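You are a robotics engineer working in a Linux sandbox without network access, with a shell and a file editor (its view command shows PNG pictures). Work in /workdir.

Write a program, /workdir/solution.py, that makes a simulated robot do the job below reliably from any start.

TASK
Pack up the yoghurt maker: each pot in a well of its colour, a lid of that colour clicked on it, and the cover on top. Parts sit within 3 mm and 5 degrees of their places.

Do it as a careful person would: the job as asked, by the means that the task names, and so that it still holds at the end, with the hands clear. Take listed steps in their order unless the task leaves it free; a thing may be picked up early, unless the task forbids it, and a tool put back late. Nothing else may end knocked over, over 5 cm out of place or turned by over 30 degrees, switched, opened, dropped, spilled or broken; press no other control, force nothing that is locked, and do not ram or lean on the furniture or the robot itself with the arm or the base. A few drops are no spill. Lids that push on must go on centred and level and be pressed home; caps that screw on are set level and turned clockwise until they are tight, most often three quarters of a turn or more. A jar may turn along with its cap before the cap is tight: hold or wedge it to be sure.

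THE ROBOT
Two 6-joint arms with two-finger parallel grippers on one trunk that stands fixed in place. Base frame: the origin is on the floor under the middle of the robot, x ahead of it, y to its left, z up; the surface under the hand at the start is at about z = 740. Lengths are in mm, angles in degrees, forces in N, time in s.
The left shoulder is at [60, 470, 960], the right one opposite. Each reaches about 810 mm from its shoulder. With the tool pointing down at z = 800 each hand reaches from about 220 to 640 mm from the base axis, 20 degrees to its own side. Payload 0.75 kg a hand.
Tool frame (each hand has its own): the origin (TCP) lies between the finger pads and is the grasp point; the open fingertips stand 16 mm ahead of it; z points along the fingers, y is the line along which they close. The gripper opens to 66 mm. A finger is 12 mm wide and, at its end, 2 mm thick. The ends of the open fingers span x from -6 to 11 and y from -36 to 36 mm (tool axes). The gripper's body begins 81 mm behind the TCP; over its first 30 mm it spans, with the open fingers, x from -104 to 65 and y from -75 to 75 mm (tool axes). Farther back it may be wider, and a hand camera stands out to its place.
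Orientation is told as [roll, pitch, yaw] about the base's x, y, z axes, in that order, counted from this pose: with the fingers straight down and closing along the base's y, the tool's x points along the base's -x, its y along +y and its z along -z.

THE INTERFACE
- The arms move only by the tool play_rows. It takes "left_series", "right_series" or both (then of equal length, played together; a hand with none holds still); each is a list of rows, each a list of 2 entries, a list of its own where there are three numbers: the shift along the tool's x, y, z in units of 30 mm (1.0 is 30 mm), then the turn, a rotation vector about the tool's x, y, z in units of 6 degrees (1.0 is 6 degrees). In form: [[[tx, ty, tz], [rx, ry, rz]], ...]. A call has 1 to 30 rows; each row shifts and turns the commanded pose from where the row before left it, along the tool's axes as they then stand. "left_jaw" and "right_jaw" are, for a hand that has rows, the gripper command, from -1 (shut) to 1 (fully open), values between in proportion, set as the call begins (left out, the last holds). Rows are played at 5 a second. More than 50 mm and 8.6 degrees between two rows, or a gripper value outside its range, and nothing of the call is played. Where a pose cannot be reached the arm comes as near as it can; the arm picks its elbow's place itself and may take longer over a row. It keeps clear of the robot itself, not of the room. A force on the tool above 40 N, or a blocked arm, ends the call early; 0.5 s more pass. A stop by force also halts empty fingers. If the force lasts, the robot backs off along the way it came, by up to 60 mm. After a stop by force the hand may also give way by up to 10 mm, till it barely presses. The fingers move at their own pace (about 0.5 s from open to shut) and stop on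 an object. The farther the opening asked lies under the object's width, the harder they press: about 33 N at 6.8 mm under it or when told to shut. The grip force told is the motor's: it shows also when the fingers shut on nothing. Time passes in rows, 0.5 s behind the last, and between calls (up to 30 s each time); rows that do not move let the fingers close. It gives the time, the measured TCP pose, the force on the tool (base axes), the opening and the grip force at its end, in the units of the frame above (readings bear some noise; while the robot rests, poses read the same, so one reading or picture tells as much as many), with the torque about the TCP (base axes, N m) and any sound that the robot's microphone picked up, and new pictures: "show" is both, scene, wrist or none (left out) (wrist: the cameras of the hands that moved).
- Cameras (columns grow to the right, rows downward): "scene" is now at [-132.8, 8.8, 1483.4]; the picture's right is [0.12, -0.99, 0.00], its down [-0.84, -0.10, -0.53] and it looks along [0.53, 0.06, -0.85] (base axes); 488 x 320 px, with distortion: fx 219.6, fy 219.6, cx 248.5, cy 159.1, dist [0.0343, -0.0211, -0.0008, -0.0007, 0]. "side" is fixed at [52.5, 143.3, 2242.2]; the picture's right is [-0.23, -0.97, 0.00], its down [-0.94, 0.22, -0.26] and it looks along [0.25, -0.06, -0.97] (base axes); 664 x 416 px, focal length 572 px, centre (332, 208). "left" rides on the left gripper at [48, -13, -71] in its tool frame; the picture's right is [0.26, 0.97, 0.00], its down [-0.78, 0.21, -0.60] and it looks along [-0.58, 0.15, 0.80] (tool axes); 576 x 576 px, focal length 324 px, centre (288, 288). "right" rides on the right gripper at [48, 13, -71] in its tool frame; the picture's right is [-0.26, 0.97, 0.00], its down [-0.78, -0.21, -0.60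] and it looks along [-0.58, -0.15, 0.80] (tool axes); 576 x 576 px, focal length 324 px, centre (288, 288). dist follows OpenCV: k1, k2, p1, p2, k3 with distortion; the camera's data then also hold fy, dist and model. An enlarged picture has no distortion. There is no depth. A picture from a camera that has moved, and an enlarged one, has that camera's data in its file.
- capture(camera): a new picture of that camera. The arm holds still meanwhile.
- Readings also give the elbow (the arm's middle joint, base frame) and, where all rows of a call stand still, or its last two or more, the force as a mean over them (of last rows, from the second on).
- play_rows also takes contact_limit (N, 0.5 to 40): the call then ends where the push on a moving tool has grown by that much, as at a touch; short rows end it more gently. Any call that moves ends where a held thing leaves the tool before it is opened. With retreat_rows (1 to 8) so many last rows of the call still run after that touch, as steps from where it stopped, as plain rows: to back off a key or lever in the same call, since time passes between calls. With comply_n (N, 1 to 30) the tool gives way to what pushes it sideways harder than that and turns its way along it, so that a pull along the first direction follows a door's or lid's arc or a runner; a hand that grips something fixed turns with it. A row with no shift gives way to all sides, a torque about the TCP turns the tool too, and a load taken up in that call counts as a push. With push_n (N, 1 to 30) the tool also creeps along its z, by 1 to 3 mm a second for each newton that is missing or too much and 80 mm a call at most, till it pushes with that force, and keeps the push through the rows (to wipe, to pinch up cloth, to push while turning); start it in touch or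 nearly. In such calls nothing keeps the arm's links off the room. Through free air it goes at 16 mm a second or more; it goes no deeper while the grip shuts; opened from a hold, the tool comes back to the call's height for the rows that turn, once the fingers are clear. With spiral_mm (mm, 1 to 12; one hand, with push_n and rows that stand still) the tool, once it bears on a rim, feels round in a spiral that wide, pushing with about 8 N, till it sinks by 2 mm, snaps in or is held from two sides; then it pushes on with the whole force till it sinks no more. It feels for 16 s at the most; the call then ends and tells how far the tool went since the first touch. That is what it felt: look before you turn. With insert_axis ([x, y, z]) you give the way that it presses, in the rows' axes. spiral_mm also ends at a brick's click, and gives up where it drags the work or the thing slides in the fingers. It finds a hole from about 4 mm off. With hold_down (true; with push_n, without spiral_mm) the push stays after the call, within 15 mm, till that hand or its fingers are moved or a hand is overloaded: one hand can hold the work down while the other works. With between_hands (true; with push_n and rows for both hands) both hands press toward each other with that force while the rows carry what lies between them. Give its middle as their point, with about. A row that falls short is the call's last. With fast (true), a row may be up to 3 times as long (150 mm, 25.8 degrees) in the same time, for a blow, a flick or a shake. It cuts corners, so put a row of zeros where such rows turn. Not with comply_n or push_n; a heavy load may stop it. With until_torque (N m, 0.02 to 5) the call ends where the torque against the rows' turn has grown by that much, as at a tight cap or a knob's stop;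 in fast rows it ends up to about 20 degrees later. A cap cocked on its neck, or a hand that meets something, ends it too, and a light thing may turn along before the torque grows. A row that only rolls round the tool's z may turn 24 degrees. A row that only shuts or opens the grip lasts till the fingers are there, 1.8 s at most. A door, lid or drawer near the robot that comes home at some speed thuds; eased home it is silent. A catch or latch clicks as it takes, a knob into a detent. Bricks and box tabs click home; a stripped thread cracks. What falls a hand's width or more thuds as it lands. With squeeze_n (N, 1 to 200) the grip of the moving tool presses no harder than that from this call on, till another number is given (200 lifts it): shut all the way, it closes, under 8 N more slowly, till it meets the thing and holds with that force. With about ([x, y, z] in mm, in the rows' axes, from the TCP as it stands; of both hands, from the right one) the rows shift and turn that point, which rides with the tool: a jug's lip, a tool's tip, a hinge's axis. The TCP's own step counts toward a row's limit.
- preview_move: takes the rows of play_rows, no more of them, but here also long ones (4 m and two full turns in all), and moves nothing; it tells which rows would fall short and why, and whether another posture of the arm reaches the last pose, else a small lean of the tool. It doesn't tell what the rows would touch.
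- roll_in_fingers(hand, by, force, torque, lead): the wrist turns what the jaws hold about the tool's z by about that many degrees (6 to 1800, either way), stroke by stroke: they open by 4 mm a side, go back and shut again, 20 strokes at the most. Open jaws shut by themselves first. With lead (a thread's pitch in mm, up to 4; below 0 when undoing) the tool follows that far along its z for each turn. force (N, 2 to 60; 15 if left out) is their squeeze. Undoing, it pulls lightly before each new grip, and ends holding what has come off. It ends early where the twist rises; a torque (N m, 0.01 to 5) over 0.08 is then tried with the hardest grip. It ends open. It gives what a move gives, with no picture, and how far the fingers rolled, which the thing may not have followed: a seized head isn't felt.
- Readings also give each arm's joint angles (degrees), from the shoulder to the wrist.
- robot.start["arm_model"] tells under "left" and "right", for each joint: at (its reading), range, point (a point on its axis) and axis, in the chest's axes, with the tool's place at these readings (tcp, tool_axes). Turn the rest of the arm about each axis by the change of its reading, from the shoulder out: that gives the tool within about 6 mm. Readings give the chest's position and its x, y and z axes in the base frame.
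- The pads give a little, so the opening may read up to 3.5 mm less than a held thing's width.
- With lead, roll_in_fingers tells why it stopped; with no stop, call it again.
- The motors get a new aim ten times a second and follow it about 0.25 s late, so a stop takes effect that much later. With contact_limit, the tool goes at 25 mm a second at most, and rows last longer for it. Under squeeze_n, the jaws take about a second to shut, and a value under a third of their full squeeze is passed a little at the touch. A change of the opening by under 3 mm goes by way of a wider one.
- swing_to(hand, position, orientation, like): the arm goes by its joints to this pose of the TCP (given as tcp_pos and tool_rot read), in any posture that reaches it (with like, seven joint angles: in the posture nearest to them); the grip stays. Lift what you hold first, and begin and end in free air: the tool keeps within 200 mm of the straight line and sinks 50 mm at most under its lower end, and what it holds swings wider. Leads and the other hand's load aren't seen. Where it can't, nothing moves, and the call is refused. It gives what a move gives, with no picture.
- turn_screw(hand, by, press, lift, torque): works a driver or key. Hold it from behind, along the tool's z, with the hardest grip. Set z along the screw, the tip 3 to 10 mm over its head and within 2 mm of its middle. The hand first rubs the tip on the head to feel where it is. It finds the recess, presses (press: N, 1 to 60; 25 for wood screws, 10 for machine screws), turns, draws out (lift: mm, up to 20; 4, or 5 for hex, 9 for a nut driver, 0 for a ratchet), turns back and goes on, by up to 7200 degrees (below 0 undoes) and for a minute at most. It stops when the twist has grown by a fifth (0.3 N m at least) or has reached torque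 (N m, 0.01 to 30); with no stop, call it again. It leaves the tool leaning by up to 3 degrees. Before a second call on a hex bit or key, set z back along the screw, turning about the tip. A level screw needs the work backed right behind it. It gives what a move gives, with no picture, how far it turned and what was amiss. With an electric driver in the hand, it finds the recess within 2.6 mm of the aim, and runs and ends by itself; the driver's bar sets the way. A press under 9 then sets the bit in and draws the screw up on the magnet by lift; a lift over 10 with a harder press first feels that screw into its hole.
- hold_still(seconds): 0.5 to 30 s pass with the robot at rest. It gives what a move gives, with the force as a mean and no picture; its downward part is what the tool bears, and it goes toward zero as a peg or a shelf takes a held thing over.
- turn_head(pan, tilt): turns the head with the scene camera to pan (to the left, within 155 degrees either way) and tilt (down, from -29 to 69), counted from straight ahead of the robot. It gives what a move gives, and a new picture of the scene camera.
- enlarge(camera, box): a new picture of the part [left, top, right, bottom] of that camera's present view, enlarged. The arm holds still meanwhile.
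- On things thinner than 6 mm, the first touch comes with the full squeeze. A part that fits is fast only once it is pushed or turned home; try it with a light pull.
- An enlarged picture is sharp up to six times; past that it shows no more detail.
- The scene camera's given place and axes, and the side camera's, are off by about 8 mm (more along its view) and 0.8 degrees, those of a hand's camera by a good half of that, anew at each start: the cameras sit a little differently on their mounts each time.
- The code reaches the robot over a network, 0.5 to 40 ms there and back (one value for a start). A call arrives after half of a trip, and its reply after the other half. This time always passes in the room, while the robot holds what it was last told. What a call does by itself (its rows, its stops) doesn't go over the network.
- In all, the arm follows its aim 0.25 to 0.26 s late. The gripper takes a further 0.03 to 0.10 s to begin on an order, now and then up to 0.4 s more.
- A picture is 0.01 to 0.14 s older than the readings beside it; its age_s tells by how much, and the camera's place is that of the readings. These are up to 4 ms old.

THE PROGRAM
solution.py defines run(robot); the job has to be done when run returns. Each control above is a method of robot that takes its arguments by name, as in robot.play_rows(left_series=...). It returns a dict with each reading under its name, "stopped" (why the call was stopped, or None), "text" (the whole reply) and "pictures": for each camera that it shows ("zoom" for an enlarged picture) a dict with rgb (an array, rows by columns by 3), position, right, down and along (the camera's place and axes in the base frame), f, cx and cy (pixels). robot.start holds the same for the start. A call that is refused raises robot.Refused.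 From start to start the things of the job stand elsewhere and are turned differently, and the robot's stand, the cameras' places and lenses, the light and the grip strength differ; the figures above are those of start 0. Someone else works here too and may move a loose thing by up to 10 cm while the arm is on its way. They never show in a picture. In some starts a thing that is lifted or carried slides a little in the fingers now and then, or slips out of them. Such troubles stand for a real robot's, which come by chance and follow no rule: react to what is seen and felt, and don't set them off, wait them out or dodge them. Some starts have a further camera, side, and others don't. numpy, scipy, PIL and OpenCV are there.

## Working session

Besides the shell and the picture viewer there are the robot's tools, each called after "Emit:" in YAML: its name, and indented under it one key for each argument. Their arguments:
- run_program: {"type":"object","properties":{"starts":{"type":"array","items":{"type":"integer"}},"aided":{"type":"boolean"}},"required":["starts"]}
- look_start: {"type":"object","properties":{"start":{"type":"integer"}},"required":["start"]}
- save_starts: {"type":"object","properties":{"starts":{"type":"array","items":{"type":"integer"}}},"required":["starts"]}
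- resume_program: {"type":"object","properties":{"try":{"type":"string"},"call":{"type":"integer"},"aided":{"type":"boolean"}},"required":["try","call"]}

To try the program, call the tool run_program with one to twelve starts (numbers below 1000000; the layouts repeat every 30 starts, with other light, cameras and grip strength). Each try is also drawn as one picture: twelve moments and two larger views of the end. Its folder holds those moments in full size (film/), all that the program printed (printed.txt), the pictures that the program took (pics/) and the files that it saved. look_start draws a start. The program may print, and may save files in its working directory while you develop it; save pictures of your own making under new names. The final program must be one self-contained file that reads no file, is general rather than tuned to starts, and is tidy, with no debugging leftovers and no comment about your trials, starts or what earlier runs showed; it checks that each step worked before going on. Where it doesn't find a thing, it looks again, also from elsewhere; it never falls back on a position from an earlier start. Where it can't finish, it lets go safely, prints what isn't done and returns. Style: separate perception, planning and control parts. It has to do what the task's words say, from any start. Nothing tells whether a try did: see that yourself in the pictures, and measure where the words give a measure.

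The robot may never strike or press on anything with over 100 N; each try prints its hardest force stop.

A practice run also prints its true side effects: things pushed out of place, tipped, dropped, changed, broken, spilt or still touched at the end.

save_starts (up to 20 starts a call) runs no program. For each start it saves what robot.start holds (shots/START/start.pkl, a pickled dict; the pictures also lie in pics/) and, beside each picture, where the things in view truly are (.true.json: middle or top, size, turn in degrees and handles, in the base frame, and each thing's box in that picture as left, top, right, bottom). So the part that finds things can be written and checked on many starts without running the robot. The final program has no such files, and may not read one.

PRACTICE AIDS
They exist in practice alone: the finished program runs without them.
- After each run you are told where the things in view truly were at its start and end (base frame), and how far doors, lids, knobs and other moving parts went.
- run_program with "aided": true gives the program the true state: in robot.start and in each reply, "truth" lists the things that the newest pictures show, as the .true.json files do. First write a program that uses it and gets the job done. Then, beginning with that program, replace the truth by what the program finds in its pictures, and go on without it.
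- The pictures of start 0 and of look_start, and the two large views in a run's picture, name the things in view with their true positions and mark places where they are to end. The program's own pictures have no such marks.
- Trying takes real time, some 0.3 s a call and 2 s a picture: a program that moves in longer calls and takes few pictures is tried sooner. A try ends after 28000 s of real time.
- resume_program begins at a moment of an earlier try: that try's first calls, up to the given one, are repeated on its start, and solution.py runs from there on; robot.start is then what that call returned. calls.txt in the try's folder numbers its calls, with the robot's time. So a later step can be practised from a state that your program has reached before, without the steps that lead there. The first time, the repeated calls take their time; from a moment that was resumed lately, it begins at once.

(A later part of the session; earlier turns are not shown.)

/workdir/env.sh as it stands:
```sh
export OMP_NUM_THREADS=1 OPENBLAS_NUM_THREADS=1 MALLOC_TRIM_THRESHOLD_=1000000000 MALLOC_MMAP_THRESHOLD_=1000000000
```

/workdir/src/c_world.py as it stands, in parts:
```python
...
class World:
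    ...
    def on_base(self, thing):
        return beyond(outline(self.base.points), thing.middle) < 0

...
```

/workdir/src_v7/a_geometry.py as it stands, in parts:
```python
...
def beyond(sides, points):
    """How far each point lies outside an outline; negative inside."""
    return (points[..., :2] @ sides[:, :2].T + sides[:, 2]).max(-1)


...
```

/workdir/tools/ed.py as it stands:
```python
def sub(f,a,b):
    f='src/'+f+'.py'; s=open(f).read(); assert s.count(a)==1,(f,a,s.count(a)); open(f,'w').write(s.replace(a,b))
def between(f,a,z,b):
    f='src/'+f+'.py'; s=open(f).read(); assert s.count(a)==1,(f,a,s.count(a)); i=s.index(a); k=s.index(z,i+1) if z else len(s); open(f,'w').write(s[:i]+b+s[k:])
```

```bash
cd /workdir; grep -n "def accept" -A75 src/c_world.py; cat build.py
```

```text
522:    def accept(self, found, sighting):
523-        """Enters a find in the map if it is credible."""
524-        found.pose = sighting.pose
525-        thing = self.identity(found)
526-        kin = [other for other in self.world.others(thing)
527-               if other.colour == found.colour and not (other.lost or other.packed)]
528-        if not thing or any(self.overlaps(found, other) and norm(found.middle - other.middle) < 60 for other in kin):
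529-            return False
530-        unexpected = found.kind == "cover" or not (thing.lost or thing is found)
531-        disproofs = self.world.disproofs(found)
532-        outlying = beyond(self.world.table, found.middle) > 0 or (disproofs and not self.world.on_base(found))
533-        if (sighting.shown < (0.7 if outlying else self.least_shown(found) + 0.05)
534-                or sighting.support < min(0.6 + 0.12 * (unexpected + disproofs), 0.85)
535-                or (disproofs and not self.near(found.pose))
536-                or not self.world.rests(found.kind, found.pose) or self.mistaken(found, sighting)):
537-            return False
538-        self.enter(thing, found.pose, self.doubt(found.pose))
539-        thing.packed = thing.kind == "pot" and any(self.world.sits(thing, well) and WELL_COLOURS[well] == thing.colour
540-                                                   for well in self.world.open_wells("pot"))
541-        self.confirmed.append(thing)
542-        return True
543-
544-    def discover(self):
545-        """Explains strange patches by upright things that are missing or were moved there; tells whether it did."""
546-        view, candidates = self.view, []
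547-        for colour in (RED, YELLOW, BLUE):
548-            for pixel, area in self.patches(colour):
549-                for kind in PATCH_Z if area < 3000 else ("pot", "lid"):
550-                    for yaw in range(0, 180, 20 if kind == "cover" else 180):
551-                        found = self.standing(kind, colour, pixel, yaw)
552-                        if self.identity(found):
553-                            candidates.append((self.sight(found, 40), found))
554-        count = len(self.confirmed)
555-        for sighting, found in sorted(candidates, key=lambda candidate: -candidate[0].merit):
556-            found.pose = sighting.pose
557-            if sighting.support > 0.4 and self.identity(found):
558-                if not self.near(found.pose):
559-                    foot, top = found.pose[:3, 3], top_of(found.kind, found.pose)
560-                    rest = self.world.ground(foot) if tilt_of(found.pose) < 5 else TABLE_Z + 5
561-                    found.pose = shifted(found.pose, view.at_height(view.pixels(top), top[2] + rest - foot[2]) - top)
562-                self.accept(found, self.sight(found, 0))
563-        return len(self.confirmed) > count
564-
565-    def seek_fallen(self, kind, colour):
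566-        """Tries a missing part, from close by, in the base's open seats and in every attitude."""
567-        view, world = self.view, self.world
568-        found = Thing(kind, colour, np.eye(4), 0)
569-        hidden, rotations = self.hider(found), np.array(attitudes(kind))
570-        middle = SHAPES[kind].height - (HANDLE_SIZE[2] if kind == "cover" else SHAPES[kind].height) / 2
571-        seats = [shifted(world.seat(kind, well), 4 * UP) for well in world.open_wells(kind)]
572-        guesses = shortlist(view, kind, colour, filter(self.near, seats), 10, 2, hidden)
573-        guesses += shortlist(view, kind, colour, filter(self.near, world.lodgings(kind)), 14, 12, hidden)
574-        for pixel, _ in sorted(self.patches(colour), key=lambda patch: -patch[1])[:3]:
575-            poses = np.vstack([frame(rotations, view.at_height(pixel, TABLE_Z + z) - middle * rotations[..., 2])
576-                               for z in range(10, 150, 18)])
577-            if self.near(poses[-1]):
578-                guesses += shortlist(view, kind, colour, poses[world.rests(kind, poses)], 16, 6, hidden)
579-        spread = [12, 12, 8 if kind == "cover" else 1, 10, 10, 10]
580-        sightings = [fit(view, kind, colour, guess, spread, 5, hidden) for guess in guesses]
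581-        if kind == "pot":
582-            sightings = [by_its_neck(view, colour, sighting, hidden) if 45 < tilt_of(sighting.pose) < 172 else sighting
583-                         for sighting in sightings if sighting.support > 0.3]
584-        for sighting in sorted(sightings, key=lambda each: 0.02 * world.intrusion(kind, each.pose) - each.merit):
585-            found.pose = sighting.pose
586-            if self.ambiguous(found, sighting) or self.accept(found, sighting):
587-                break
588-
589-    def ambiguous(self, found, sighting):
590-        """Whether a part that is not upright shows too little of itself, or too flat, to tell how it lies."""
591-        axis, is_lid = found.pose[:3, 2], found.kind == "lid"
592-        edge_on = is_lid and abs(unit(self.view.eye - found.middle) @ axis) < 0.3
593-        likely = self.world.lodged(found) or (is_lid and abs(axis[2]) < 0.08)
594-        return tilt_of(found.pose) > 15 and (edge_on or sighting.shown < 0.55) and not (
595-            likely and sighting.support > 0.75)
596-
597-
"""build.py [exp file] [try call]: dev build; build.py final: the program alone"""
import sys,glob,re,pickle,base64
src=''.join(open(f).read() for f in sorted(glob.glob('src/[a-h]_*.py')))
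def records(run):
    with open(f'runs/{run}/rec.pkl','rb') as h:
        while True:
            try: yield pickle.load(h)
            except EOFError: return
if __name__=='__main__':
    a=sys.argv[1:]; res=''
    if a==['final']:
        out=''.join(l for l in src.splitlines(True) if 'LOG' not in l)+open('src/i_run.txt').read()
        compile(out,'solution.py','exec'); assert not re.search(r'_time|_tb|CALLS',out); open('solution.py','w').write(out); print(len(out.splitlines()),'lines'); sys.exit()
    if len(a)>1:
        n=int(a[2]); st=pickle.load(open(f"shots/{int(a[1].split('start')[1].split('_')[0])%30}/start.pkl",'rb'))
        for p in st['pictures'].values(): p['rgb']=None
        state=[e for e in records(a[1]) if e['n']==n+1][0]['state']; res=base64.b64encode(pickle.dumps((n,st,state))).decode()
    open('solution.py','w').write(src+open('src/z_dev.py').read()+f'RESUME={res!r}\n'+open(a[0]).read())
    compile(open('solution.py').read(),'solution.py','exec')
```

```bash
cd /workdir; . ./env.sh; python - <<'E'
exec(open('tools/ed.py').read())
sub('c_world','''        unexpected = found.kind == "cover" or not (thing.lost or thing is found)
        disproofs = self.world.disproofs(found)
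        outlying = beyond(self.world.table, found.middle) > 0 or (disproofs and not self.world.on_base(found))
''','''        off_table = beyond(self.world.table, found.middle) > 0
        unexpected = off_table or found.kind == "cover" or not (thing.lost or thing is found)
        disproofs = self.world.disproofs(found)
        outlying = off_table or (disproofs and not self.world.on_base(found))
''')
E
grep -n "self.table\|world.table" src/*.py; cat tools/g4.py | head -40; ls tools
```

```text
src/c_world.py:210:        self.table = outline(grid(*WORK_AREA.T))
src/c_world.py:233:        return beyond(self.table[self.table[:, 0] > -0.9], points)
src/c_world.py:238:        self.table = outline(np.vstack(bodies))
src/c_world.py:509:            if (350 < area < 30000 and self.plain(place) and beyond(self.world.table, place) < MOVED_BY
src/c_world.py:530:        off_table = beyond(self.world.table, found.middle) > 0
src/d_plan.py:275:        places = places[beyond(world.table, places) < 20 - radius]
src/d_plan.py:279:        cost = (4 * np.exp(-np.maximum(room, 0) / 20) + 4 * np.exp(beyond(world.table, places) / 50)
src/d_plan.py:346:        span, outside = norm(nodes - arm.kinematics.shoulder[:2]), beyond(world.table, nodes)
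src/f_watch.py:148:            if beyond(world.table, place) < 50:
"""g4.py run:n ...: redo a look offline and trace accept/mistaken"""
exec(open('tools/v.py').read().split("if __name__")[0])
last=None; _acc=Mapper.accept; _mis=Mapper.mistaken
def acc(self,found,s):
    r=_acc(self,found,s); print('   accept',r,str(found),found.middle.round(),'tilt %.0f'%tilt_of(found.pose),'shown %.2f sup %.2f'%s[2:],'dis',self.world.disproofs(found),'rests',self.world.rests(found.kind,found.pose)); return r
def mis(self,t,s):
    r=_mis(self,t,s); r and print('   mistaken',str(t)); return r
Mapper.accept=acc; Mapper.mistaken=mis
for a in sys.argv[1:]:
    run,n=a.split(':'); n=int(n)
    if run!=last: R={e['n']:e for e in records(run)}; last=run
    j,arm,v=scene(run,R,n,0); w=j.world; lost=[t for t in w.things if t.lost]; print(a); Mapper(w,v,.004,arm.solids).update()
    print('  =>',*[f'{t} LOST' if t.lost else f'{t} {t.middle.round()} tilt {tilt_of(t.pose):.0f}' for t in lost])
an1.py
an2.py
an3.py
an4.py
bench.py
bench2.py
c.py
cal.py
cal_base.py
cal_fing.py
cal_parts.py
cal_pot.py
col.py
cov.py
ed.py
f1.py
f2.py
f3.py
f4.py
f5.py
f6.py
f7.py
f8.py
f9.py
fing.py
fing2.py
g1.py
g2.py
g3.py
g4.py
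g5.py
g6.py
ih.py
ih2.py
ih3.py
j.py
kin.py
lead.py
load.py
look.py
m.py
m2.py
mk_ih.py
mont.py
ov_pot.py
p.py
probe_survey.py
r.py
reach.py
reg0.py
reg1.py
reg2.py
reg3.py
s.py
short.py
slips.py
summ.py
t1.py
t10.py
t11.py
t12.py
t13.py
t2.py
t3.py
t4.py
t5.py
t6.py
t7.py
t8.py
t9.py
v.py
v2.py
vis.py
```

```bash
cd /workdir; . ./env.sh; sed -n 205,240p src/c_world.py; grep -n "mark_table\|set_table\|\.survey" src/*.py; python build.py full.py; time python tools/g4.py 050_start28:527 050_start28:588 050_start28:621 2>&1 | tail -40
```

```text
    """Where the things are."""

    def __init__(self):
        self.base, self.things, self.boards = None, [], []
        self.vacant = []  # kinds and places that a close look proved wrong; they are less readily believed again
        self.table = outline(grid(*WORK_AREA.T))

    def others(self, *without):
        return [thing for thing in [self.base, *self.things] if thing not in without]

    def solids(self, *without):
        return [solid for thing in self.others(*without) for solid in thing.solids]

    def ground(self, points):
        """Height of the table or board under each point."""
        on_board = distance_to(self.boards, points * [1, 1, 0] + (TABLE_Z + 1) * UP) < 0
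        return TABLE_Z + BOARD_SIZE[2] * on_board

    def relief(self, points, margin, without):
        """Height of the tallest thing that may be within a margin of each point."""
        heights = np.where(points[..., 0] < STAND_FRONT, STAND_TOP, TABLE_Z)
        bodies = [(thing.points, 1.5 * thing.doubt) for thing in self.others(without)]
        for body, slack in bodies + [(apply(pose, box.edge_points()), 0) for pose, box in self.boards]:
            heights = np.maximum(heights, body[:, 2].max() * (beyond(outline(body), points) < margin + slack))
        return heights

    def overhang(self, points):
        """How far points stick out over the known table's back and ends, where walls and the leaflet may be."""
        return beyond(self.table[self.table[:, 0] > -0.9], points)

    def mark_out_table(self):
        """The table is known to reach as far as the things that stand on it."""
        bodies = [apply(pose, solid.edge_points()) for pose, solid in self.solids() + self.boards]
        self.table = outline(np.vstack(bodies))

    def seat(self, kind, well=None):
src/f_watch.py:144:            for place in self.survey():
050_start28:527
   accept False red lid [763. -67. 752.] tilt 11 shown 0.76 sup 0.55 dis 0 rests True
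   accept False red lid [766. -69. 750.] tilt 14 shown 0.79 sup 0.67 dis 0 rests True
   accept False red lid [744. -55. 765.] tilt 10 shown 0.70 sup 0.51 dis 0 rests True
  => red lid LOST
050_start28:588
   accept False red lid [766. -69. 750.] tilt 15 shown 0.76 sup 0.61 dis 0 rests True
   accept False red lid [762. -66. 752.] tilt 12 shown 0.74 sup 0.56 dis 0 rests True
   accept False red lid [763. -67. 752.] tilt 15 shown 0.76 sup 0.66 dis 0 rests True
   accept False red lid [764. -69. 747.] tilt 9 shown 0.74 sup 0.44 dis 0 rests True
   accept False red lid [735. -46. 762.] tilt 56 shown 0.73 sup 0.36 dis 0 rests True
  => red lid LOST
050_start28:621
   accept False red lid [766. -68. 750.] tilt 15 shown 0.36 sup 0.00 dis 0 rests True
   accept False red lid [762.  -6. 753.] tilt 0 shown 0.73 sup 0.56 dis 0 rests True
   accept False red lid [717. 139. 786.] tilt 16 shown 1.00 sup 0.62 dis 0 rests False
   accept False red lid [777.  -7. 747.] tilt 11 shown 0.73 sup 0.61 dis 0 rests True
   accept False red lid [748.  -8. 768.] tilt 15 shown 0.65 sup 0.62 dis 0 rests False
   accept False red lid [754.  -7. 767.] tilt 63 shown 0.62 sup 0.62 dis 0 rests True
   accept False red lid [759.   4. 776.] tilt 66 shown 0.71 sup 0.57 dis 0 rests True
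   accept False red lid [755.  -5. 772.] tilt 31 shown 0.61 sup 0.59 dis 0 rests True
  => red lid LOST
real	0m7.580s
user	0m6.568s
sys	0m0.271s
```

```bash
cd /workdir; python build.py final; grep -c LOG solution.py; awk 'length>120' solution.py | wc -l; cp solution.py final_v4.py; cp -r src src_v8; python -m pyflakes solution.py 2>&1 | head; grep -n "open(\|pickle\|truth\|imwrite\|\.save" solution.py
```

```text
2402 lines
0
0
python3.13: No module named pyflakes
```

Emit:
run_program:
  starts: [214,215,216,217,218,219,220,221,222,223,224,225]

```text
start 214: the program ran to its end; ended at 698 s after 394 calls; force stops 0; side effects: none; picture: runs/051_start214/film.png
truly, at the start (base frame, mm): yoghurt maker base middle [483.0, 38.0, 767.0], turned 179.0 degrees; yoghurt pot middle [518.0, -475.0, 774.0], turned 76.0 degrees; yoghurt pot middle [739.0, -218.0, 774.0], turned -5.0 degrees; yoghurt pot middle [308.0, 133.0, 774.0], turned 27.0 degrees; yoghurt pot middle [514.0, -388.0, 774.0], turned 52.0 degrees; yoghurt pot middle [607.0, -351.0, 779.0], turned -1.0 degrees; yoghurt pot middle [426.0, -268.0, 782.0], turned -45.0 degrees; clear cover middle [524.0, 380.0, 790.0], turned 82.0 degrees; pot lid middle [373.0, 371.0, 756.0], turned -92.0 degrees; pot lid middle [456.0, 193.0, 748.0], turned 28.0 degrees; pot lid middle [364.0, 534.0, 752.0], turned -50.0 degrees; pot lid middle [429.0, -112.0, 756.0], turned -47.0 degrees; pot lid middle [330.0, -191.0, 756.0], turned 114.0 degrees; pot lid middle [368.0, 295.0, 756.0], turned 79.0 degrees; parts board middle [449.0, -210.0, 744.0], turned -90.0 degrees; parts board middle [478.0, 367.0, 744.0], turned -92.0 degrees
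truly, at the end (base frame, mm): yoghurt maker base middle [483.0, 38.0, 767.0], turned 179.0 degrees; yoghurt pot middle [554.0, 76.0, 796.0], turned 61.0 degrees; yoghurt pot middle [484.0, 77.0, 796.0], turned 39.0 degrees; yoghurt pot middle [552.0, -2.0, 796.0], turned 2.0 degrees; yoghurt pot middle [414.0, 79.0, 796.0], turned 119.0 degrees; yoghurt pot middle [483.0, -1.0, 796.0], turned 112.0 degrees; yoghurt pot middle [412.0, 1.0, 796.0], turned -30.0 degrees; clear cover middle [482.0, 39.0, 828.0], turned 179.0 degrees; pot lid middle [554.0, 76.0, 830.0], turned -162.0 degrees; pot lid middle [484.0, 77.0, 830.0], turned -80.0 degrees; pot lid middle [414.0, 79.0, 830.0], turned 10.0 degrees; pot lid middle [552.0, -2.0, 830.0], turned -128.0 degrees; pot lid middle [483.0, -1.0, 830.0], turned 157.0 degrees; pot lid middle [412.0, 1.0, 830.0], turned 45.0 degrees
Setback: the red pot is not where it was.
The yoghurt maker is packed.

start 215: the program ran to its end; ended at 725 s after 430 calls; force stops 0; side effects: none; picture: runs/051_start215/film.png
truly, at the start (base frame, mm): yoghurt maker base middle [469.0, 80.0, 767.0], turned -90.0 degrees; yoghurt pot middle [318.0, -195.0, 782.0], turned -11.0 degrees; yoghurt pot middle [633.0, -75.0, 774.0], turned -33.0 degrees; yoghurt pot middle [428.0, -243.0, 782.0], turned 2.0 degrees; yoghurt pot middle [463.0, -368.0, 779.0], turned 57.0 degrees; yoghurt pot middle [572.0, -172.0, 782.0], turned 121.0 degrees; yoghurt pot middle [628.0, 81.0, 774.0], turned 94.0 degrees; clear cover middle [523.0, 421.0, 789.0], turned 88.0 degrees; pot lid middle [349.0, 418.0, 756.0], turned 174.0 degrees; pot lid middle [411.0, -127.0, 756.0], turned -20.0 degrees; pot lid middle [361.0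, 496.0, 756.0], turned 94.0 degrees; pot lid middle [614.0, -347.0, 752.0], turned 173.0 degrees; pot lid middle [315.0, 23.0, 748.0], turned 90.0 degrees; pot lid middle [309.0, 242.0, 755.0], turned -86.0 degrees; parts board middle [449.0, -210.0, 744.0], turned -90.0 degrees; parts board middle [434.0, 370.0, 744.0], turned -88.0 degrees
truly, at the end (base frame, mm): yoghurt maker base middle [469.0, 80.0, 767.0], turned -90.0 degrees; yoghurt pot middle [429.0, 150.0, 796.0], turned -27.0 degrees; yoghurt pot middle [430.0, 80.0, 796.0], turned -10.0 degrees; yoghurt pot middle [430.0, 9.0, 796.0], turned 22.0 degrees; yoghurt pot middle [507.0, 150.0, 796.0], turned 127.0 degrees; yoghurt pot middle [508.0, 80.0, 796.0], turned 138.0 degrees; yoghurt pot middle [508.0, 9.0, 796.0], turned 83.0 degrees; clear cover middle [468.0, 81.0, 828.0], turned 90.0 degrees; pot lid middle [429.0, 150.0, 830.0], turned 153.0 degrees; pot lid middle [430.0, 80.0, 830.0], turned -37.0 degrees; pot lid middle [507.0, 150.0, 830.0], turned 43.0 degrees; pot lid middle [430.0, 9.0, 830.0], turned -119.0 degrees; pot lid middle [508.0, 80.0, 830.0], turned 79.0 degrees; pot lid middle [508.0, 9.0, 830.0], turned -21.0 degrees
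Setback: the fingers missed the red pot.
The yoghurt maker is packed.

start 216: the program ran to its end; ended at 814 s after 486 calls; force stops 0; side effects: none; picture: runs/051_start216/film.png
truly, at the start (base frame, mm): yoghurt maker base middle [469.0, 188.0, 767.0], turned -92.0 degrees; yoghurt pot middle [620.0, 19.0, 778.0], turned 180.0 degrees; yoghurt pot middle [574.0, -58.0, 782.0], turned -156.0 degrees; yoghurt pot middle [667.0, -180.0, 774.0], turned 104.0 degrees; yoghurt pot middle [425.0, -106.0, 782.0], turned -4.0 degrees; yoghurt pot middle [457.0, -223.0, 782.0], turned -17.0 degrees; yoghurt pot middle [588.0, -314.0, 774.0], turned 97.0 degrees; clear cover middle [534.0, 548.0, 790.0], turned 69.0 degrees; pot lid middle [352.0, 436.0, 756.0], turned 119.0 degrees; pot lid middle [461.0, -7.0, 756.0], turned -38.0 degrees; pot lid middle [316.0, 599.0, 754.0], turned 31.0 degrees; pot lid middle [337.0, -36.0, 756.0], turned 162.0 degrees; pot lid middle [358.0, -237.0, 756.0], turned -78.0 degrees; pot lid middle [315.0, 210.0, 748.0], turned 14.0 degrees; parts board middle [449.0, -110.0, 744.0], turned -90.0 degrees; parts board middle [449.0, 470.0, 744.0], turned -90.0 degrees
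truly, at the end (base frame, mm): yoghurt maker base middle [469.0, 188.0, 767.0], turned -92.0 degrees; yoghurt pot middle [431.0, 259.0, 796.0], turned -129.0 degrees; yoghurt pot middle [430.0, 189.0, 796.0], turned -138.0 degrees; yoghurt pot middle [510.0, 257.0, 796.0], turned 168.0 degrees; yoghurt pot middle [428.0, 119.0, 796.0], turned 29.0 degrees; yoghurt pot middle [508.0, 187.0, 796.0], turned -12.0 degrees; yoghurt pot middle [506.0, 117.0, 796.0], turned 164.0 degrees; clear cover middle [469.0, 189.0, 828.0], turned -92.0 degrees; pot lid middle [508.0, 187.0, 830.0], turned 93.0 degrees; pot lid middle [430.0, 189.0, 830.0], turned -5.0 degrees; pot lid middle [510.0, 257.0, 830.0], turned 27.0 degrees; pot lid middle [428.0, 119.0, 830.0], turned 169.0 degrees; pot lid middle [431.0, 259.0, 830.0], turned -83.0 degrees; pot lid middle [506.0, 117.0, 830.0], turned -9.0 degrees; parts board middle [449.0, 470.0, 744.0], turned -90.0 degrees
The yoghurt maker is packed.

start 217: the program ran to its end; ended at 770 s after 449 calls; force stops 0; side effects: none; picture: runs/051_start217/film.png
truly, at the start (base frame, mm): yoghurt maker base middle [469.0, 80.0, 767.0], turned -90.0 degrees; yoghurt pot middle [495.0, -494.0, 774.0], turned -55.0 degrees; yoghurt pot middle [721.0, -306.0, 774.0], turned -87.0 degrees; yoghurt pot middle [324.0, 60.0, 774.0], turned 91.0 degrees; yoghurt pot middle [560.0, -110.0, 782.0], turned 169.0 degrees; yoghurt pot middle [606.0, -464.0, 774.0], turned 114.0 degrees; yoghurt pot middle [521.0, -206.0, 782.0], turned -96.0 degrees; clear cover middle [525.0, 447.0, 789.0], turned -14.0 degrees; pot lid middle [335.0, 343.0, 756.0], turned -87.0 degrees; pot lid middle [312.0, -126.0, 756.0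], turned 106.0 degrees; pot lid middle [317.0, 536.0, 752.0], turned -12.0 degrees; pot lid middle [351.0, -210.0, 756.0], turned -90.0 degrees; pot lid middle [399.0, -299.0, 756.0], turned 160.0 degrees; pot lid middle [310.0, 223.0, 753.0], turned 170.0 degrees; parts board middle [449.0, -210.0, 744.0], turned -90.0 degrees
truly, at the end (base frame, mm): yoghurt maker base middle [469.0, 80.0, 767.0], turned -90.0 degrees; yoghurt pot middle [509.0, 80.0, 796.0], turned -71.0 degrees; yoghurt pot middle [431.0, 80.0, 796.0], turned -45.0 degrees; yoghurt pot middle [431.0, 10.0, 796.0], turned 77.0 degrees; yoghurt pot middle [507.0, 150.0, 796.0], turned -145.0 degrees; yoghurt pot middle [430.0, 151.0, 796.0], turned 173.0 degrees; yoghurt pot middle [509.0, 10.0, 796.0], turned -81.0 degrees; clear cover middle [468.0, 81.0, 828.0], turned -90.0 degrees; pot lid middle [509.0, 80.0, 830.0], turned -144.0 degrees; pot lid middle [509.0, 10.0, 830.0], turned 128.0 degrees; pot lid middle [507.0, 150.0, 830.0], turned 17.0 degrees; pot lid middle [431.0, 10.0, 830.0], turned -50.0 degrees; pot lid middle [430.0, 151.0, 830.0], turned 13.0 degrees; pot lid middle [431.0, 80.0, 830.0], turned -172.0 degrees
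Setback: the left hand has come down on something.
The yoghurt maker is packed.

start 218: the program ran to its end; ended at 854 s after 491 calls; force stops 0; side effects: none; picture: runs/051_start218/film.png
truly, at the start (base frame, mm): yoghurt maker base middle [519.0, 230.0, 767.0], turned -90.0 degrees; yoghurt pot middle [520.0, 25.0, 782.0], turned 64.0 degrees; yoghurt pot middle [375.0, -266.0, 774.0], turned -17.0 degrees; yoghurt pot middle [530.0, -262.0, 774.0], turned 142.0 degrees; yoghurt pot middle [607.0, -79.0, 782.0], turned 92.0 degrees; yoghurt pot middle [643.0, 27.0, 782.0], turned -84.0 degrees; yoghurt pot middle [380.0, 94.0, 780.0], turned 161.0 degrees; clear cover middle [621.0, 572.0, 788.0], turned -89.0 degrees; pot lid middle [537.0, 815.0, 748.0], turned 118.0 degrees; pot lid middle [361.0, 235.0, 748.0], turned -109.0 degrees; pot lid middle [366.0, 599.0, 756.0], turned 9.0 degrees; pot lid middle [517.0, -80.0, 756.0], turned 133.0 degrees; pot lid middle [371.0, -142.0, 756.0], turned 37.0 degrees; pot lid middle [388.0, 439.0, 756.0], turned -46.0 degrees; parts board middle [499.0, -60.0, 744.0], turned -90.0 degrees
truly, at the end (base frame, mm): yoghurt maker base middle [519.0, 230.0, 767.0], turned -90.0 degrees; yoghurt pot middle [558.0, 229.0, 796.0], turned 73.0 degrees; yoghurt pot middle [479.0, 230.0, 796.0], turned -111.0 degrees; yoghurt pot middle [480.0, 159.0, 796.0], turned -164.0 degrees; yoghurt pot middle [557.0, 300.0, 796.0], turned 110.0 degrees; yoghurt pot middle [480.0, 299.0, 796.0], turned -6.0 degrees; yoghurt pot middle [557.0, 160.0, 796.0], turned 137.0 degrees; clear cover middle [518.0, 229.0, 828.0], turned 90.0 degrees; pot lid middle [558.0, 229.0, 830.0], turned 96.0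 degrees; pot lid middle [479.0, 230.0, 830.0], turned -102.0 degrees; pot lid middle [480.0, 159.0, 830.0], turned -51.0 degrees; pot lid middle [557.0, 300.0, 830.0], turned 168.0 degrees; pot lid middle [480.0, 299.0, 830.0], turned 48.0 degrees; pot lid middle [557.0, 160.0, 830.0], turned -94.0 degrees; parts board middle [484.0, 499.0, 744.0], turned -93.0 degrees
Setback: the left arm was stopped: stopped in row 13 (left hand): the held thing left the tool; the commanded pose is now the measured one.
Setback: the left arm was stopped: stopped in row 4 (left hand): the held thing left the tool; the commanded pose is now the measured one.
The yoghurt maker is packed.

start 219: the program ran to its end; ended at 711 s after 414 calls; force stops 0; side effects: none; picture: runs/051_start219/film.png
truly, at the start (base frame, mm): yoghurt maker base middle [442.0, 194.0, 767.0], turned -178.0 degrees; yoghurt pot middle [634.0, 54.0, 774.0], turned 7.0 degrees; yoghurt pot middle [631.0, 167.0, 774.0], turned -41.0 degrees; yoghurt pot middle [558.0, -165.0, 782.0], turned 88.0 degrees; yoghurt pot middle [668.0, -353.0, 774.0], turned -90.0 degrees; yoghurt pot middle [715.0, -123.0, 774.0], turned 78.0 degrees; yoghurt pot middle [411.0, -321.0, 774.0], turned 6.0 degrees; clear cover middle [496.0, 503.0, 790.0], turned 94.0 degrees; pot lid middle [320.0, 488.0, 756.0], turned 83.0 degrees; pot lid middle [442.0, -190.0, 756.0], turned -104.0 degrees; pot lid middle [307.0, 593.0, 754.0], turned -105.0 degrees; pot lid middle [538.0, -23.0, 756.0], turned -54.0 degrees; pot lid middle [348.0, -152.0, 756.0], turned 79.0 degrees; pot lid middle [362.0, 351.0, 756.0], turned -123.0 degrees; parts board middle [449.0, -110.0, 744.0], turned -90.0 degrees
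truly, at the end (base frame, mm): yoghurt maker base middle [442.0, 194.0, 767.0], turned -178.0 degrees; yoghurt pot middle [511.0, 235.0, 796.0], turned 95.0 degrees; yoghurt pot middle [440.0, 233.0, 796.0], turned -25.0 degrees; yoghurt pot middle [513.0, 158.0, 796.0], turned 127.0 degrees; yoghurt pot middle [371.0, 232.0, 796.0], turned -86.0 degrees; yoghurt pot middle [443.0, 156.0, 796.0], turned 32.0 degrees; yoghurt pot middle [373.0, 154.0, 796.0], turned 149.0 degrees; clear cover middle [442.0, 194.0, 828.0], turned 2.0 degrees; pot lid middle [511.0, 235.0, 830.0], turned 19.0 degrees; pot lid middle [373.0, 154.0, 830.0], turned 13.0 degrees; pot lid middle [513.0, 158.0, 830.0], turned -49.0 degrees; pot lid middle [371.0, 232.0, 830.0], turned -6.0 degrees; pot lid middle [443.0, 156.0, 830.0], turned 134.0 degrees; pot lid middle [440.0, 233.0, 830.0], turned -153.0 degrees; parts board middle [450.0, 467.0, 744.0], turned -87.0 degrees
Setback: the blue pot is not where it was.
The yoghurt maker is packed.

start 220: the program ran to its end; ended at 652 s after 400 calls; force stops 0; side effects: none; picture: runs/051_start220/film.png
truly, at the start (base frame, mm): yoghurt maker base middle [471.0, 386.0, 767.0], turned -89.0 degrees; yoghurt pot middle [688.0, 70.0, 774.0], turned 161.0 degrees; yoghurt pot middle [455.0, -23.0, 782.0], turned 128.0 degrees; yoghurt pot middle [611.0, 170.0, 779.0], turned -5.0 degrees; yoghurt pot middle [361.0, -6.0, 782.0], turned 103.0 degrees; yoghurt pot middle [610.0, 75.0, 780.0], turned 105.0 degrees; yoghurt pot middle [456.0, 66.0, 782.0], turned -104.0 degrees; clear cover middle [558.0, 714.0, 790.0], turned -173.0 degrees; pot lid middle [344.0, 670.0, 756.0], turned -90.0 degrees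; pot lid middle [321.0, 288.0, 748.0], turned -21.0 degrees; pot lid middle [344.0, 762.0, 756.0], turned -90.0 degrees; pot lid middle [374.0, 181.0, 756.0], turned 166.0 degrees; pot lid middle [357.0, -160.0, 748.0], turned 103.0 degrees; pot lid middle [391.0, 898.0, 748.0], turned -10.0 degrees; parts board middle [449.0, 90.0, 744.0], turned -90.0 degrees
truly, at the end (base frame, mm): yoghurt maker base middle [471.0, 386.0, 767.0], turned -89.0 degrees; yoghurt pot middle [432.0, 456.0, 796.0], turned -118.0 degrees; yoghurt pot middle [432.0, 386.0, 796.0], turned 147.0 degrees; yoghurt pot middle [433.0, 315.0, 796.0], turned -47.0 degrees; yoghurt pot middle [509.0, 456.0, 796.0], turned 119.0 degrees; yoghurt pot middle [510.0, 386.0, 796.0], turned 32.0 degrees; yoghurt pot middle [511.0, 317.0, 796.0], turned -77.0 degrees; clear cover middle [472.0, 387.0, 828.0], turned 91.0 degrees; pot lid middle [510.0, 386.0, 830.0], turned -167.0 degrees; pot lid middle [511.0, 317.0, 830.0], turned 106.0 degrees; pot lid middle [433.0, 315.0, 830.0], turned -159.0 degrees; pot lid middle [509.0, 456.0, 830.0], turned -173.0 degrees; pot lid middle [432.0, 456.0, 830.0], turned 87.0 degrees; pot lid middle [432.0, 386.0, 830.0], turned -46.0 degrees
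The yoghurt maker is packed.

start 221: the program ran to its end; ended at 659 s after 412 calls; force stops 0; side effects: none; picture: runs/051_start221/film.png
truly, at the start (base frame, mm): yoghurt maker base middle [457.0, 228.0, 767.0], turned -89.0 degrees; yoghurt pot middle [398.0, -280.0, 774.0], turned 120.0 degrees; yoghurt pot middle [658.0, -93.0, 774.0], turned -103.0 degrees; yoghurt pot middle [620.0, 114.0, 774.0], turned -139.0 degrees; yoghurt pot middle [380.0, 49.0, 782.0], turned 96.0 degrees; yoghurt pot middle [302.0, 160.0, 774.0], turned -6.0 degrees; yoghurt pot middle [525.0, 49.0, 782.0], turned 177.0 degrees; clear cover middle [516.0, 606.0, 789.0], turned 91.0 degrees; pot lid middle [370.0, 806.0, 748.0], turned -25.0 degrees; pot lid middle [416.0, -31.0, 756.0], turned -161.0 degrees; pot lid middle [431.0, 404.0, 756.0], turned 87.0 degrees; pot lid middle [501.0, -39.0, 756.0], turned -19.0 degrees; pot lid middle [331.0, -161.0, 756.0], turned 176.0 degrees; pot lid middle [352.0, 418.0, 756.0], turned -88.0 degrees; parts board middle [449.0, -60.0, 744.0], turned -90.0 degrees
truly, at the end (base frame, mm): yoghurt maker base middle [457.0, 228.0, 767.0], turned -89.0 degrees; yoghurt pot middle [417.0, 297.0, 796.0], turned 113.0 degrees; yoghurt pot middle [418.0, 228.0, 796.0], turned -81.0 degrees; yoghurt pot middle [495.0, 299.0, 796.0], turned -157.0 degrees; yoghurt pot middle [419.0, 158.0, 796.0], turned 118.0 degrees; yoghurt pot middle [497.0, 229.0, 796.0], turned -13.0 degrees; yoghurt pot middle [497.0, 159.0, 796.0], turned -177.0 degrees; clear cover middle [457.0, 229.0, 828.0], turned -90.0 degrees; pot lid middle [497.0, 229.0, 830.0], turned -62.0 degrees; pot lid middle [418.0, 228.0, 830.0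], turned -141.0 degrees; pot lid middle [419.0, 158.0, 830.0], turned 95.0 degrees; pot lid middle [495.0, 299.0, 830.0], turned -1.0 degrees; pot lid middle [417.0, 297.0, 830.0], turned -174.0 degrees; pot lid middle [497.0, 159.0, 830.0], turned -93.0 degrees; parts board middle [453.0, 514.0, 744.0], turned -88.0 degrees
The yoghurt maker is packed.

start 222: the program ran to its end; ended at 679 s after 400 calls; force stops 0; side effects: none; picture: runs/051_start222/film.png
truly, at the start (base frame, mm): yoghurt maker base middle [508.0, 57.0, 767.0], turned 173.0 degrees; yoghurt pot middle [539.0, -372.0, 779.0], turned -31.0 degrees; yoghurt pot middle [521.0, -232.0, 782.0], turned -134.0 degrees; yoghurt pot middle [321.0, 58.0, 774.0], turned 66.0 degrees; yoghurt pot middle [538.0, -458.0, 774.0], turned -101.0 degrees; yoghurt pot middle [660.0, -340.0, 774.0], turned -161.0 degrees; yoghurt pot middle [579.0, -142.0, 782.0], turned -87.0 degrees; clear cover middle [534.0, 286.0, 789.0], turned 174.0 degrees; pot lid middle [321.0, 175.0, 748.0], turned -10.0 degrees; pot lid middle [432.0, -301.0, 756.0], turned -14.0 degrees; pot lid middle [375.0, 611.0, 748.0], turned 176.0 degrees; pot lid middle [454.0, -102.0, 756.0], turned -76.0 degrees; pot lid middle [321.0, -93.0, 756.0], turned 52.0 degrees; pot lid middle [438.0, 458.0, 756.0], turned 168.0 degrees; parts board middle [449.0, -210.0, 744.0], turned -90.0 degrees
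truly, at the end (base frame, mm): yoghurt maker base middle [508.0, 57.0, 767.0], turned 173.0 degrees; yoghurt pot middle [582.0, 88.0, 796.0], turned 3.0 degrees; yoghurt pot middle [513.0, 96.0, 796.0], turned -102.0 degrees; yoghurt pot middle [573.0, 11.0, 796.0], turned 66.0 degrees; yoghurt pot middle [443.0, 105.0, 796.0], turned 33.0 degrees; yoghurt pot middle [504.0, 18.0, 796.0], turned -127.0 degrees; yoghurt pot middle [434.0, 26.0, 796.0], turned -76.0 degrees; clear cover middle [507.0, 57.0, 828.0], turned 173.0 degrees; pot lid middle [504.0, 18.0, 830.0], turned -58.0 degrees; pot lid middle [434.0, 26.0, 830.0], turned 47.0 degrees; pot lid middle [443.0, 105.0, 830.0], turned 128.0 degrees; pot lid middle [573.0, 11.0, 830.0], turned -166.0 degrees; pot lid middle [582.0, 88.0, 830.0], turned 70.0 degrees; pot lid middle [513.0, 96.0, 830.0], turned 161.0 degrees
The yoghurt maker is packed.

start 223: the program ran to its end; ended at 792 s after 477 calls; force stops 0; side effects: none; picture: runs/051_start223/film.png
truly, at the start (base frame, mm): yoghurt maker base middle [471.0, 79.0, 767.0], turned -90.0 degrees; yoghurt pot middle [449.0, -302.0, 782.0], turned -90.0 degrees; yoghurt pot middle [319.0, -263.0, 782.0], turned 152.0 degrees; yoghurt pot middle [449.0, -118.0, 782.0], turned -90.0 degrees; yoghurt pot middle [608.0, -366.0, 778.0], turned -116.0 degrees; yoghurt pot middle [465.0, -215.0, 782.0], turned 7.0 degrees; yoghurt pot middle [636.0, -89.0, 774.0], turned -15.0 degrees; clear cover middle [497.0, 370.0, 790.0], turned -90.0 degrees; pot lid middle [331.0, 392.0, 756.0], turned -35.0 degrees; pot lid middle [351.0, -148.0, 756.0], turned -33.0 degrees; pot lid middle [329.0, 494.0, 756.0], turned 134.0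 degrees; pot lid middle [418.0, -435.0, 748.0], turned 149.0 degrees; pot lid middle [648.0, -271.0, 748.0], turned -135.0 degrees; pot lid middle [353.0, 261.0, 756.0], turned 157.0 degrees; parts board middle [449.0, -210.0, 744.0], turned -90.0 degrees; parts board middle [449.0, 370.0, 744.0], turned -90.0 degrees
truly, at the end (base frame, mm): yoghurt maker base middle [471.0, 79.0, 767.0], turned -90.0 degrees; yoghurt pot middle [432.0, 149.0, 796.0], turned -94.0 degrees; yoghurt pot middle [432.0, 79.0, 796.0], turned 17.0 degrees; yoghurt pot middle [433.0, 9.0, 796.0], turned -81.0 degrees; yoghurt pot middle [510.0, 148.0, 796.0], turned -122.0 degrees; yoghurt pot middle [511.0, 80.0, 796.0], turned 5.0 degrees; yoghurt pot middle [510.0, 9.0, 796.0], turned -1.0 degrees; clear cover middle [470.0, 80.0, 828.0], turned -90.0 degrees; pot lid middle [511.0, 80.0, 830.0], turned -50.0 degrees; pot lid middle [510.0, 9.0, 830.0], turned -13.0 degrees; pot lid middle [433.0, 9.0, 830.0], turned 57.0 degrees; pot lid middle [510.0, 148.0, 830.0], turned 132.0 degrees; pot lid middle [432.0, 149.0, 830.0], turned -60.0 degrees; pot lid middle [432.0, 79.0, 830.0], turned 116.0 degrees
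The yoghurt maker is packed.

start 224: the program ran to its end; ended at 812 s after 493 calls; force stops 0; side effects: none; picture: runs/051_start224/film.png
truly, at the start (base frame, mm): yoghurt maker base middle [469.0, 80.0, 767.0], turned -90.0 degrees; yoghurt pot middle [534.0, -105.0, 782.0], turned 155.0 degrees; yoghurt pot middle [621.0, 71.0, 774.0], turned 161.0 degrees; yoghurt pot middle [579.0, -197.0, 782.0], turned -2.0 degrees; yoghurt pot middle [467.0, -220.0, 782.0], turned -160.0 degrees; yoghurt pot middle [621.0, -101.0, 774.0], turned 116.0 degrees; yoghurt pot middle [322.0, -5.0, 774.0], turned 77.0 degrees; clear cover middle [566.0, 437.0, 788.0], turned 82.0 degrees; pot lid middle [347.0, 374.0, 756.0], turned -93.0 degrees; pot lid middle [317.0, 93.0, 748.0], turned 36.0 degrees; pot lid middle [364.0, 504.0, 756.0], turned 178.0 degrees; pot lid middle [653.0, -469.0, 748.0], turned 74.0 degrees; pot lid middle [390.0, -352.0, 756.0], turned 20.0 degrees; pot lid middle [628.0, 152.0, 748.0], turned -96.0 degrees; parts board middle [449.0, -210.0, 744.0], turned -90.0 degrees
truly, at the end (base frame, mm): yoghurt maker base middle [469.0, 80.0, 767.0], turned -90.0 degrees; yoghurt pot middle [507.0, 81.0, 796.0], turned -173.0 degrees; yoghurt pot middle [430.0, 80.0, 796.0], turned 150.0 degrees; yoghurt pot middle [508.0, 150.0, 796.0], turned 6.0 degrees; yoghurt pot middle [430.0, 11.0, 796.0], turned -139.0 degrees; yoghurt pot middle [430.0, 151.0, 796.0], turned 133.0 degrees; yoghurt pot middle [508.0, 10.0, 796.0], turned 83.0 degrees; clear cover middle [468.0, 81.0, 828.0], turned -90.0 degrees; pot lid middle [507.0, 81.0, 830.0], turned -76.0 degrees; pot lid middle [508.0, 10.0, 830.0], turned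 16.0 degrees; pot lid middle [430.0, 11.0, 830.0], turned 108.0 degrees; pot lid middle [508.0, 150.0, 830.0], turned 117.0 degrees; pot lid middle [430.0, 151.0, 830.0], turned 52.0 degrees; pot lid middle [430.0, 80.0, 830.0], turned -105.0 degrees
Setback: there is no way to set the red lid down there.
The yoghurt maker is packed.

start 225: the program ran to its end; ended at 801 s after 478 calls; force stops 0; side effects: none; picture: runs/051_start225/film.png
truly, at the start (base frame, mm): yoghurt maker base middle [581.0, 225.0, 767.0], turned -93.0 degrees; yoghurt pot middle [695.0, -98.0, 774.0], turned -148.0 degrees; yoghurt pot middle [525.0, 34.0, 782.0], turned -115.0 degrees; yoghurt pot middle [508.0, -158.0, 782.0], turned 27.0 degrees; yoghurt pot middle [594.0, -152.0, 782.0], turned -90.0 degrees; yoghurt pot middle [377.0, 155.0, 774.0], turned -153.0 degrees; yoghurt pot middle [420.0, -191.0, 782.0], turned -110.0 degrees; clear cover middle [607.0, 582.0, 789.0], turned -94.0 degrees; pot lid middle [379.0, 304.0, 748.0], turned -67.0 degrees; pot lid middle [441.0, 38.0, 756.0], turned -108.0 degrees; pot lid middle [385.0, 616.0, 756.0], turned 115.0 degrees; pot lid middle [428.0, -72.0, 756.0], turned -110.0 degrees; pot lid middle [679.0, -266.0, 748.0], turned 139.0 degrees; pot lid middle [401.0, 516.0, 756.0], turned -166.0 degrees; parts board middle [499.0, -60.0, 744.0], turned -90.0 degrees
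truly, at the end (base frame, mm): yoghurt maker base middle [581.0, 225.0, 767.0], turned -93.0 degrees; yoghurt pot middle [545.0, 297.0, 796.0], turned -126.0 degrees; yoghurt pot middle [616.0, 152.0, 796.0], turned -102.0 degrees; yoghurt pot middle [538.0, 157.0, 796.0], turned 51.0 degrees; yoghurt pot middle [624.0, 292.0, 796.0], turned -74.0 degrees; yoghurt pot middle [619.0, 223.0, 796.0], turned -153.0 degrees; yoghurt pot middle [543.0, 228.0, 796.0], turned 0.0 degrees; clear cover middle [581.0, 225.0, 828.0], turned 86.0 degrees; pot lid middle [619.0, 223.0, 830.0], turned -124.0 degrees; pot lid middle [616.0, 152.0, 830.0], turned -98.0 degrees; pot lid middle [624.0, 292.0, 830.0], turned 63.0 degrees; pot lid middle [538.0, 157.0, 830.0], turned -87.0 degrees; pot lid middle [545.0, 297.0, 830.0], turned -137.0 degrees; pot lid middle [543.0, 228.0, 830.0], turned 148.0 degrees
Setback: the blue pot is not where it was.
The yoghurt maker is packed.
```

```bash
cd /workdir; . ./env.sh; python - <<'E'
import glob,os
from PIL import Image, ImageDraw
ims=[]
for d in sorted(glob.glob('runs/051_*')):
    fs=sorted(f for f in glob.glob(d+'/pics/*') if not f.endswith('.json'))
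    im=Image.open(fs[-1]).convert('RGB').resize((440,440)); ImageDraw.Draw(im).text((4,4),d[-3:]+' '+os.path.basename(fs[-1]),fill=(255,255,255)); ims.append(im)
M=Image.new('RGB',(440*4,440*3))
for i,im in enumerate(ims): M.paste(im,(440*(i%4),440*(i//4)))
M.save('views/end051.png')
E
for s in 215 217 218 224; do echo == $s; cat runs/051_start$s/printed.txt; ls runs/051_start$s/pics | wc -l; done; grep -n -i "left the tool\|stopped" runs/051_start218/calls.txt | head; head -5 runs/051_start218/calls.txt
```

```text
== 215
Setback: the fingers missed the red pot.
The yoghurt maker is packed.
214
== 217
Setback: the left hand has come down on something.
The yoghurt maker is packed.
220
== 218
Setback: the left arm was stopped: stopped in row 13 (left hand): the held thing left the tool; the commanded pose is now the measured one.
Setback: the left arm was stopped: stopped in row 4 (left hand): the held thing left the tool; the commanded pose is now the measured one.
The yoghurt maker is packed.
248
== 224
Setback: there is no way to set the red lid down there.
The yoghurt maker is packed.
224
1 2.9 s play_rows
2 6.7 s play_rows
3 7.8 s turn_head
4 7.9 s enlarge
5 7.9 s enlarge
```

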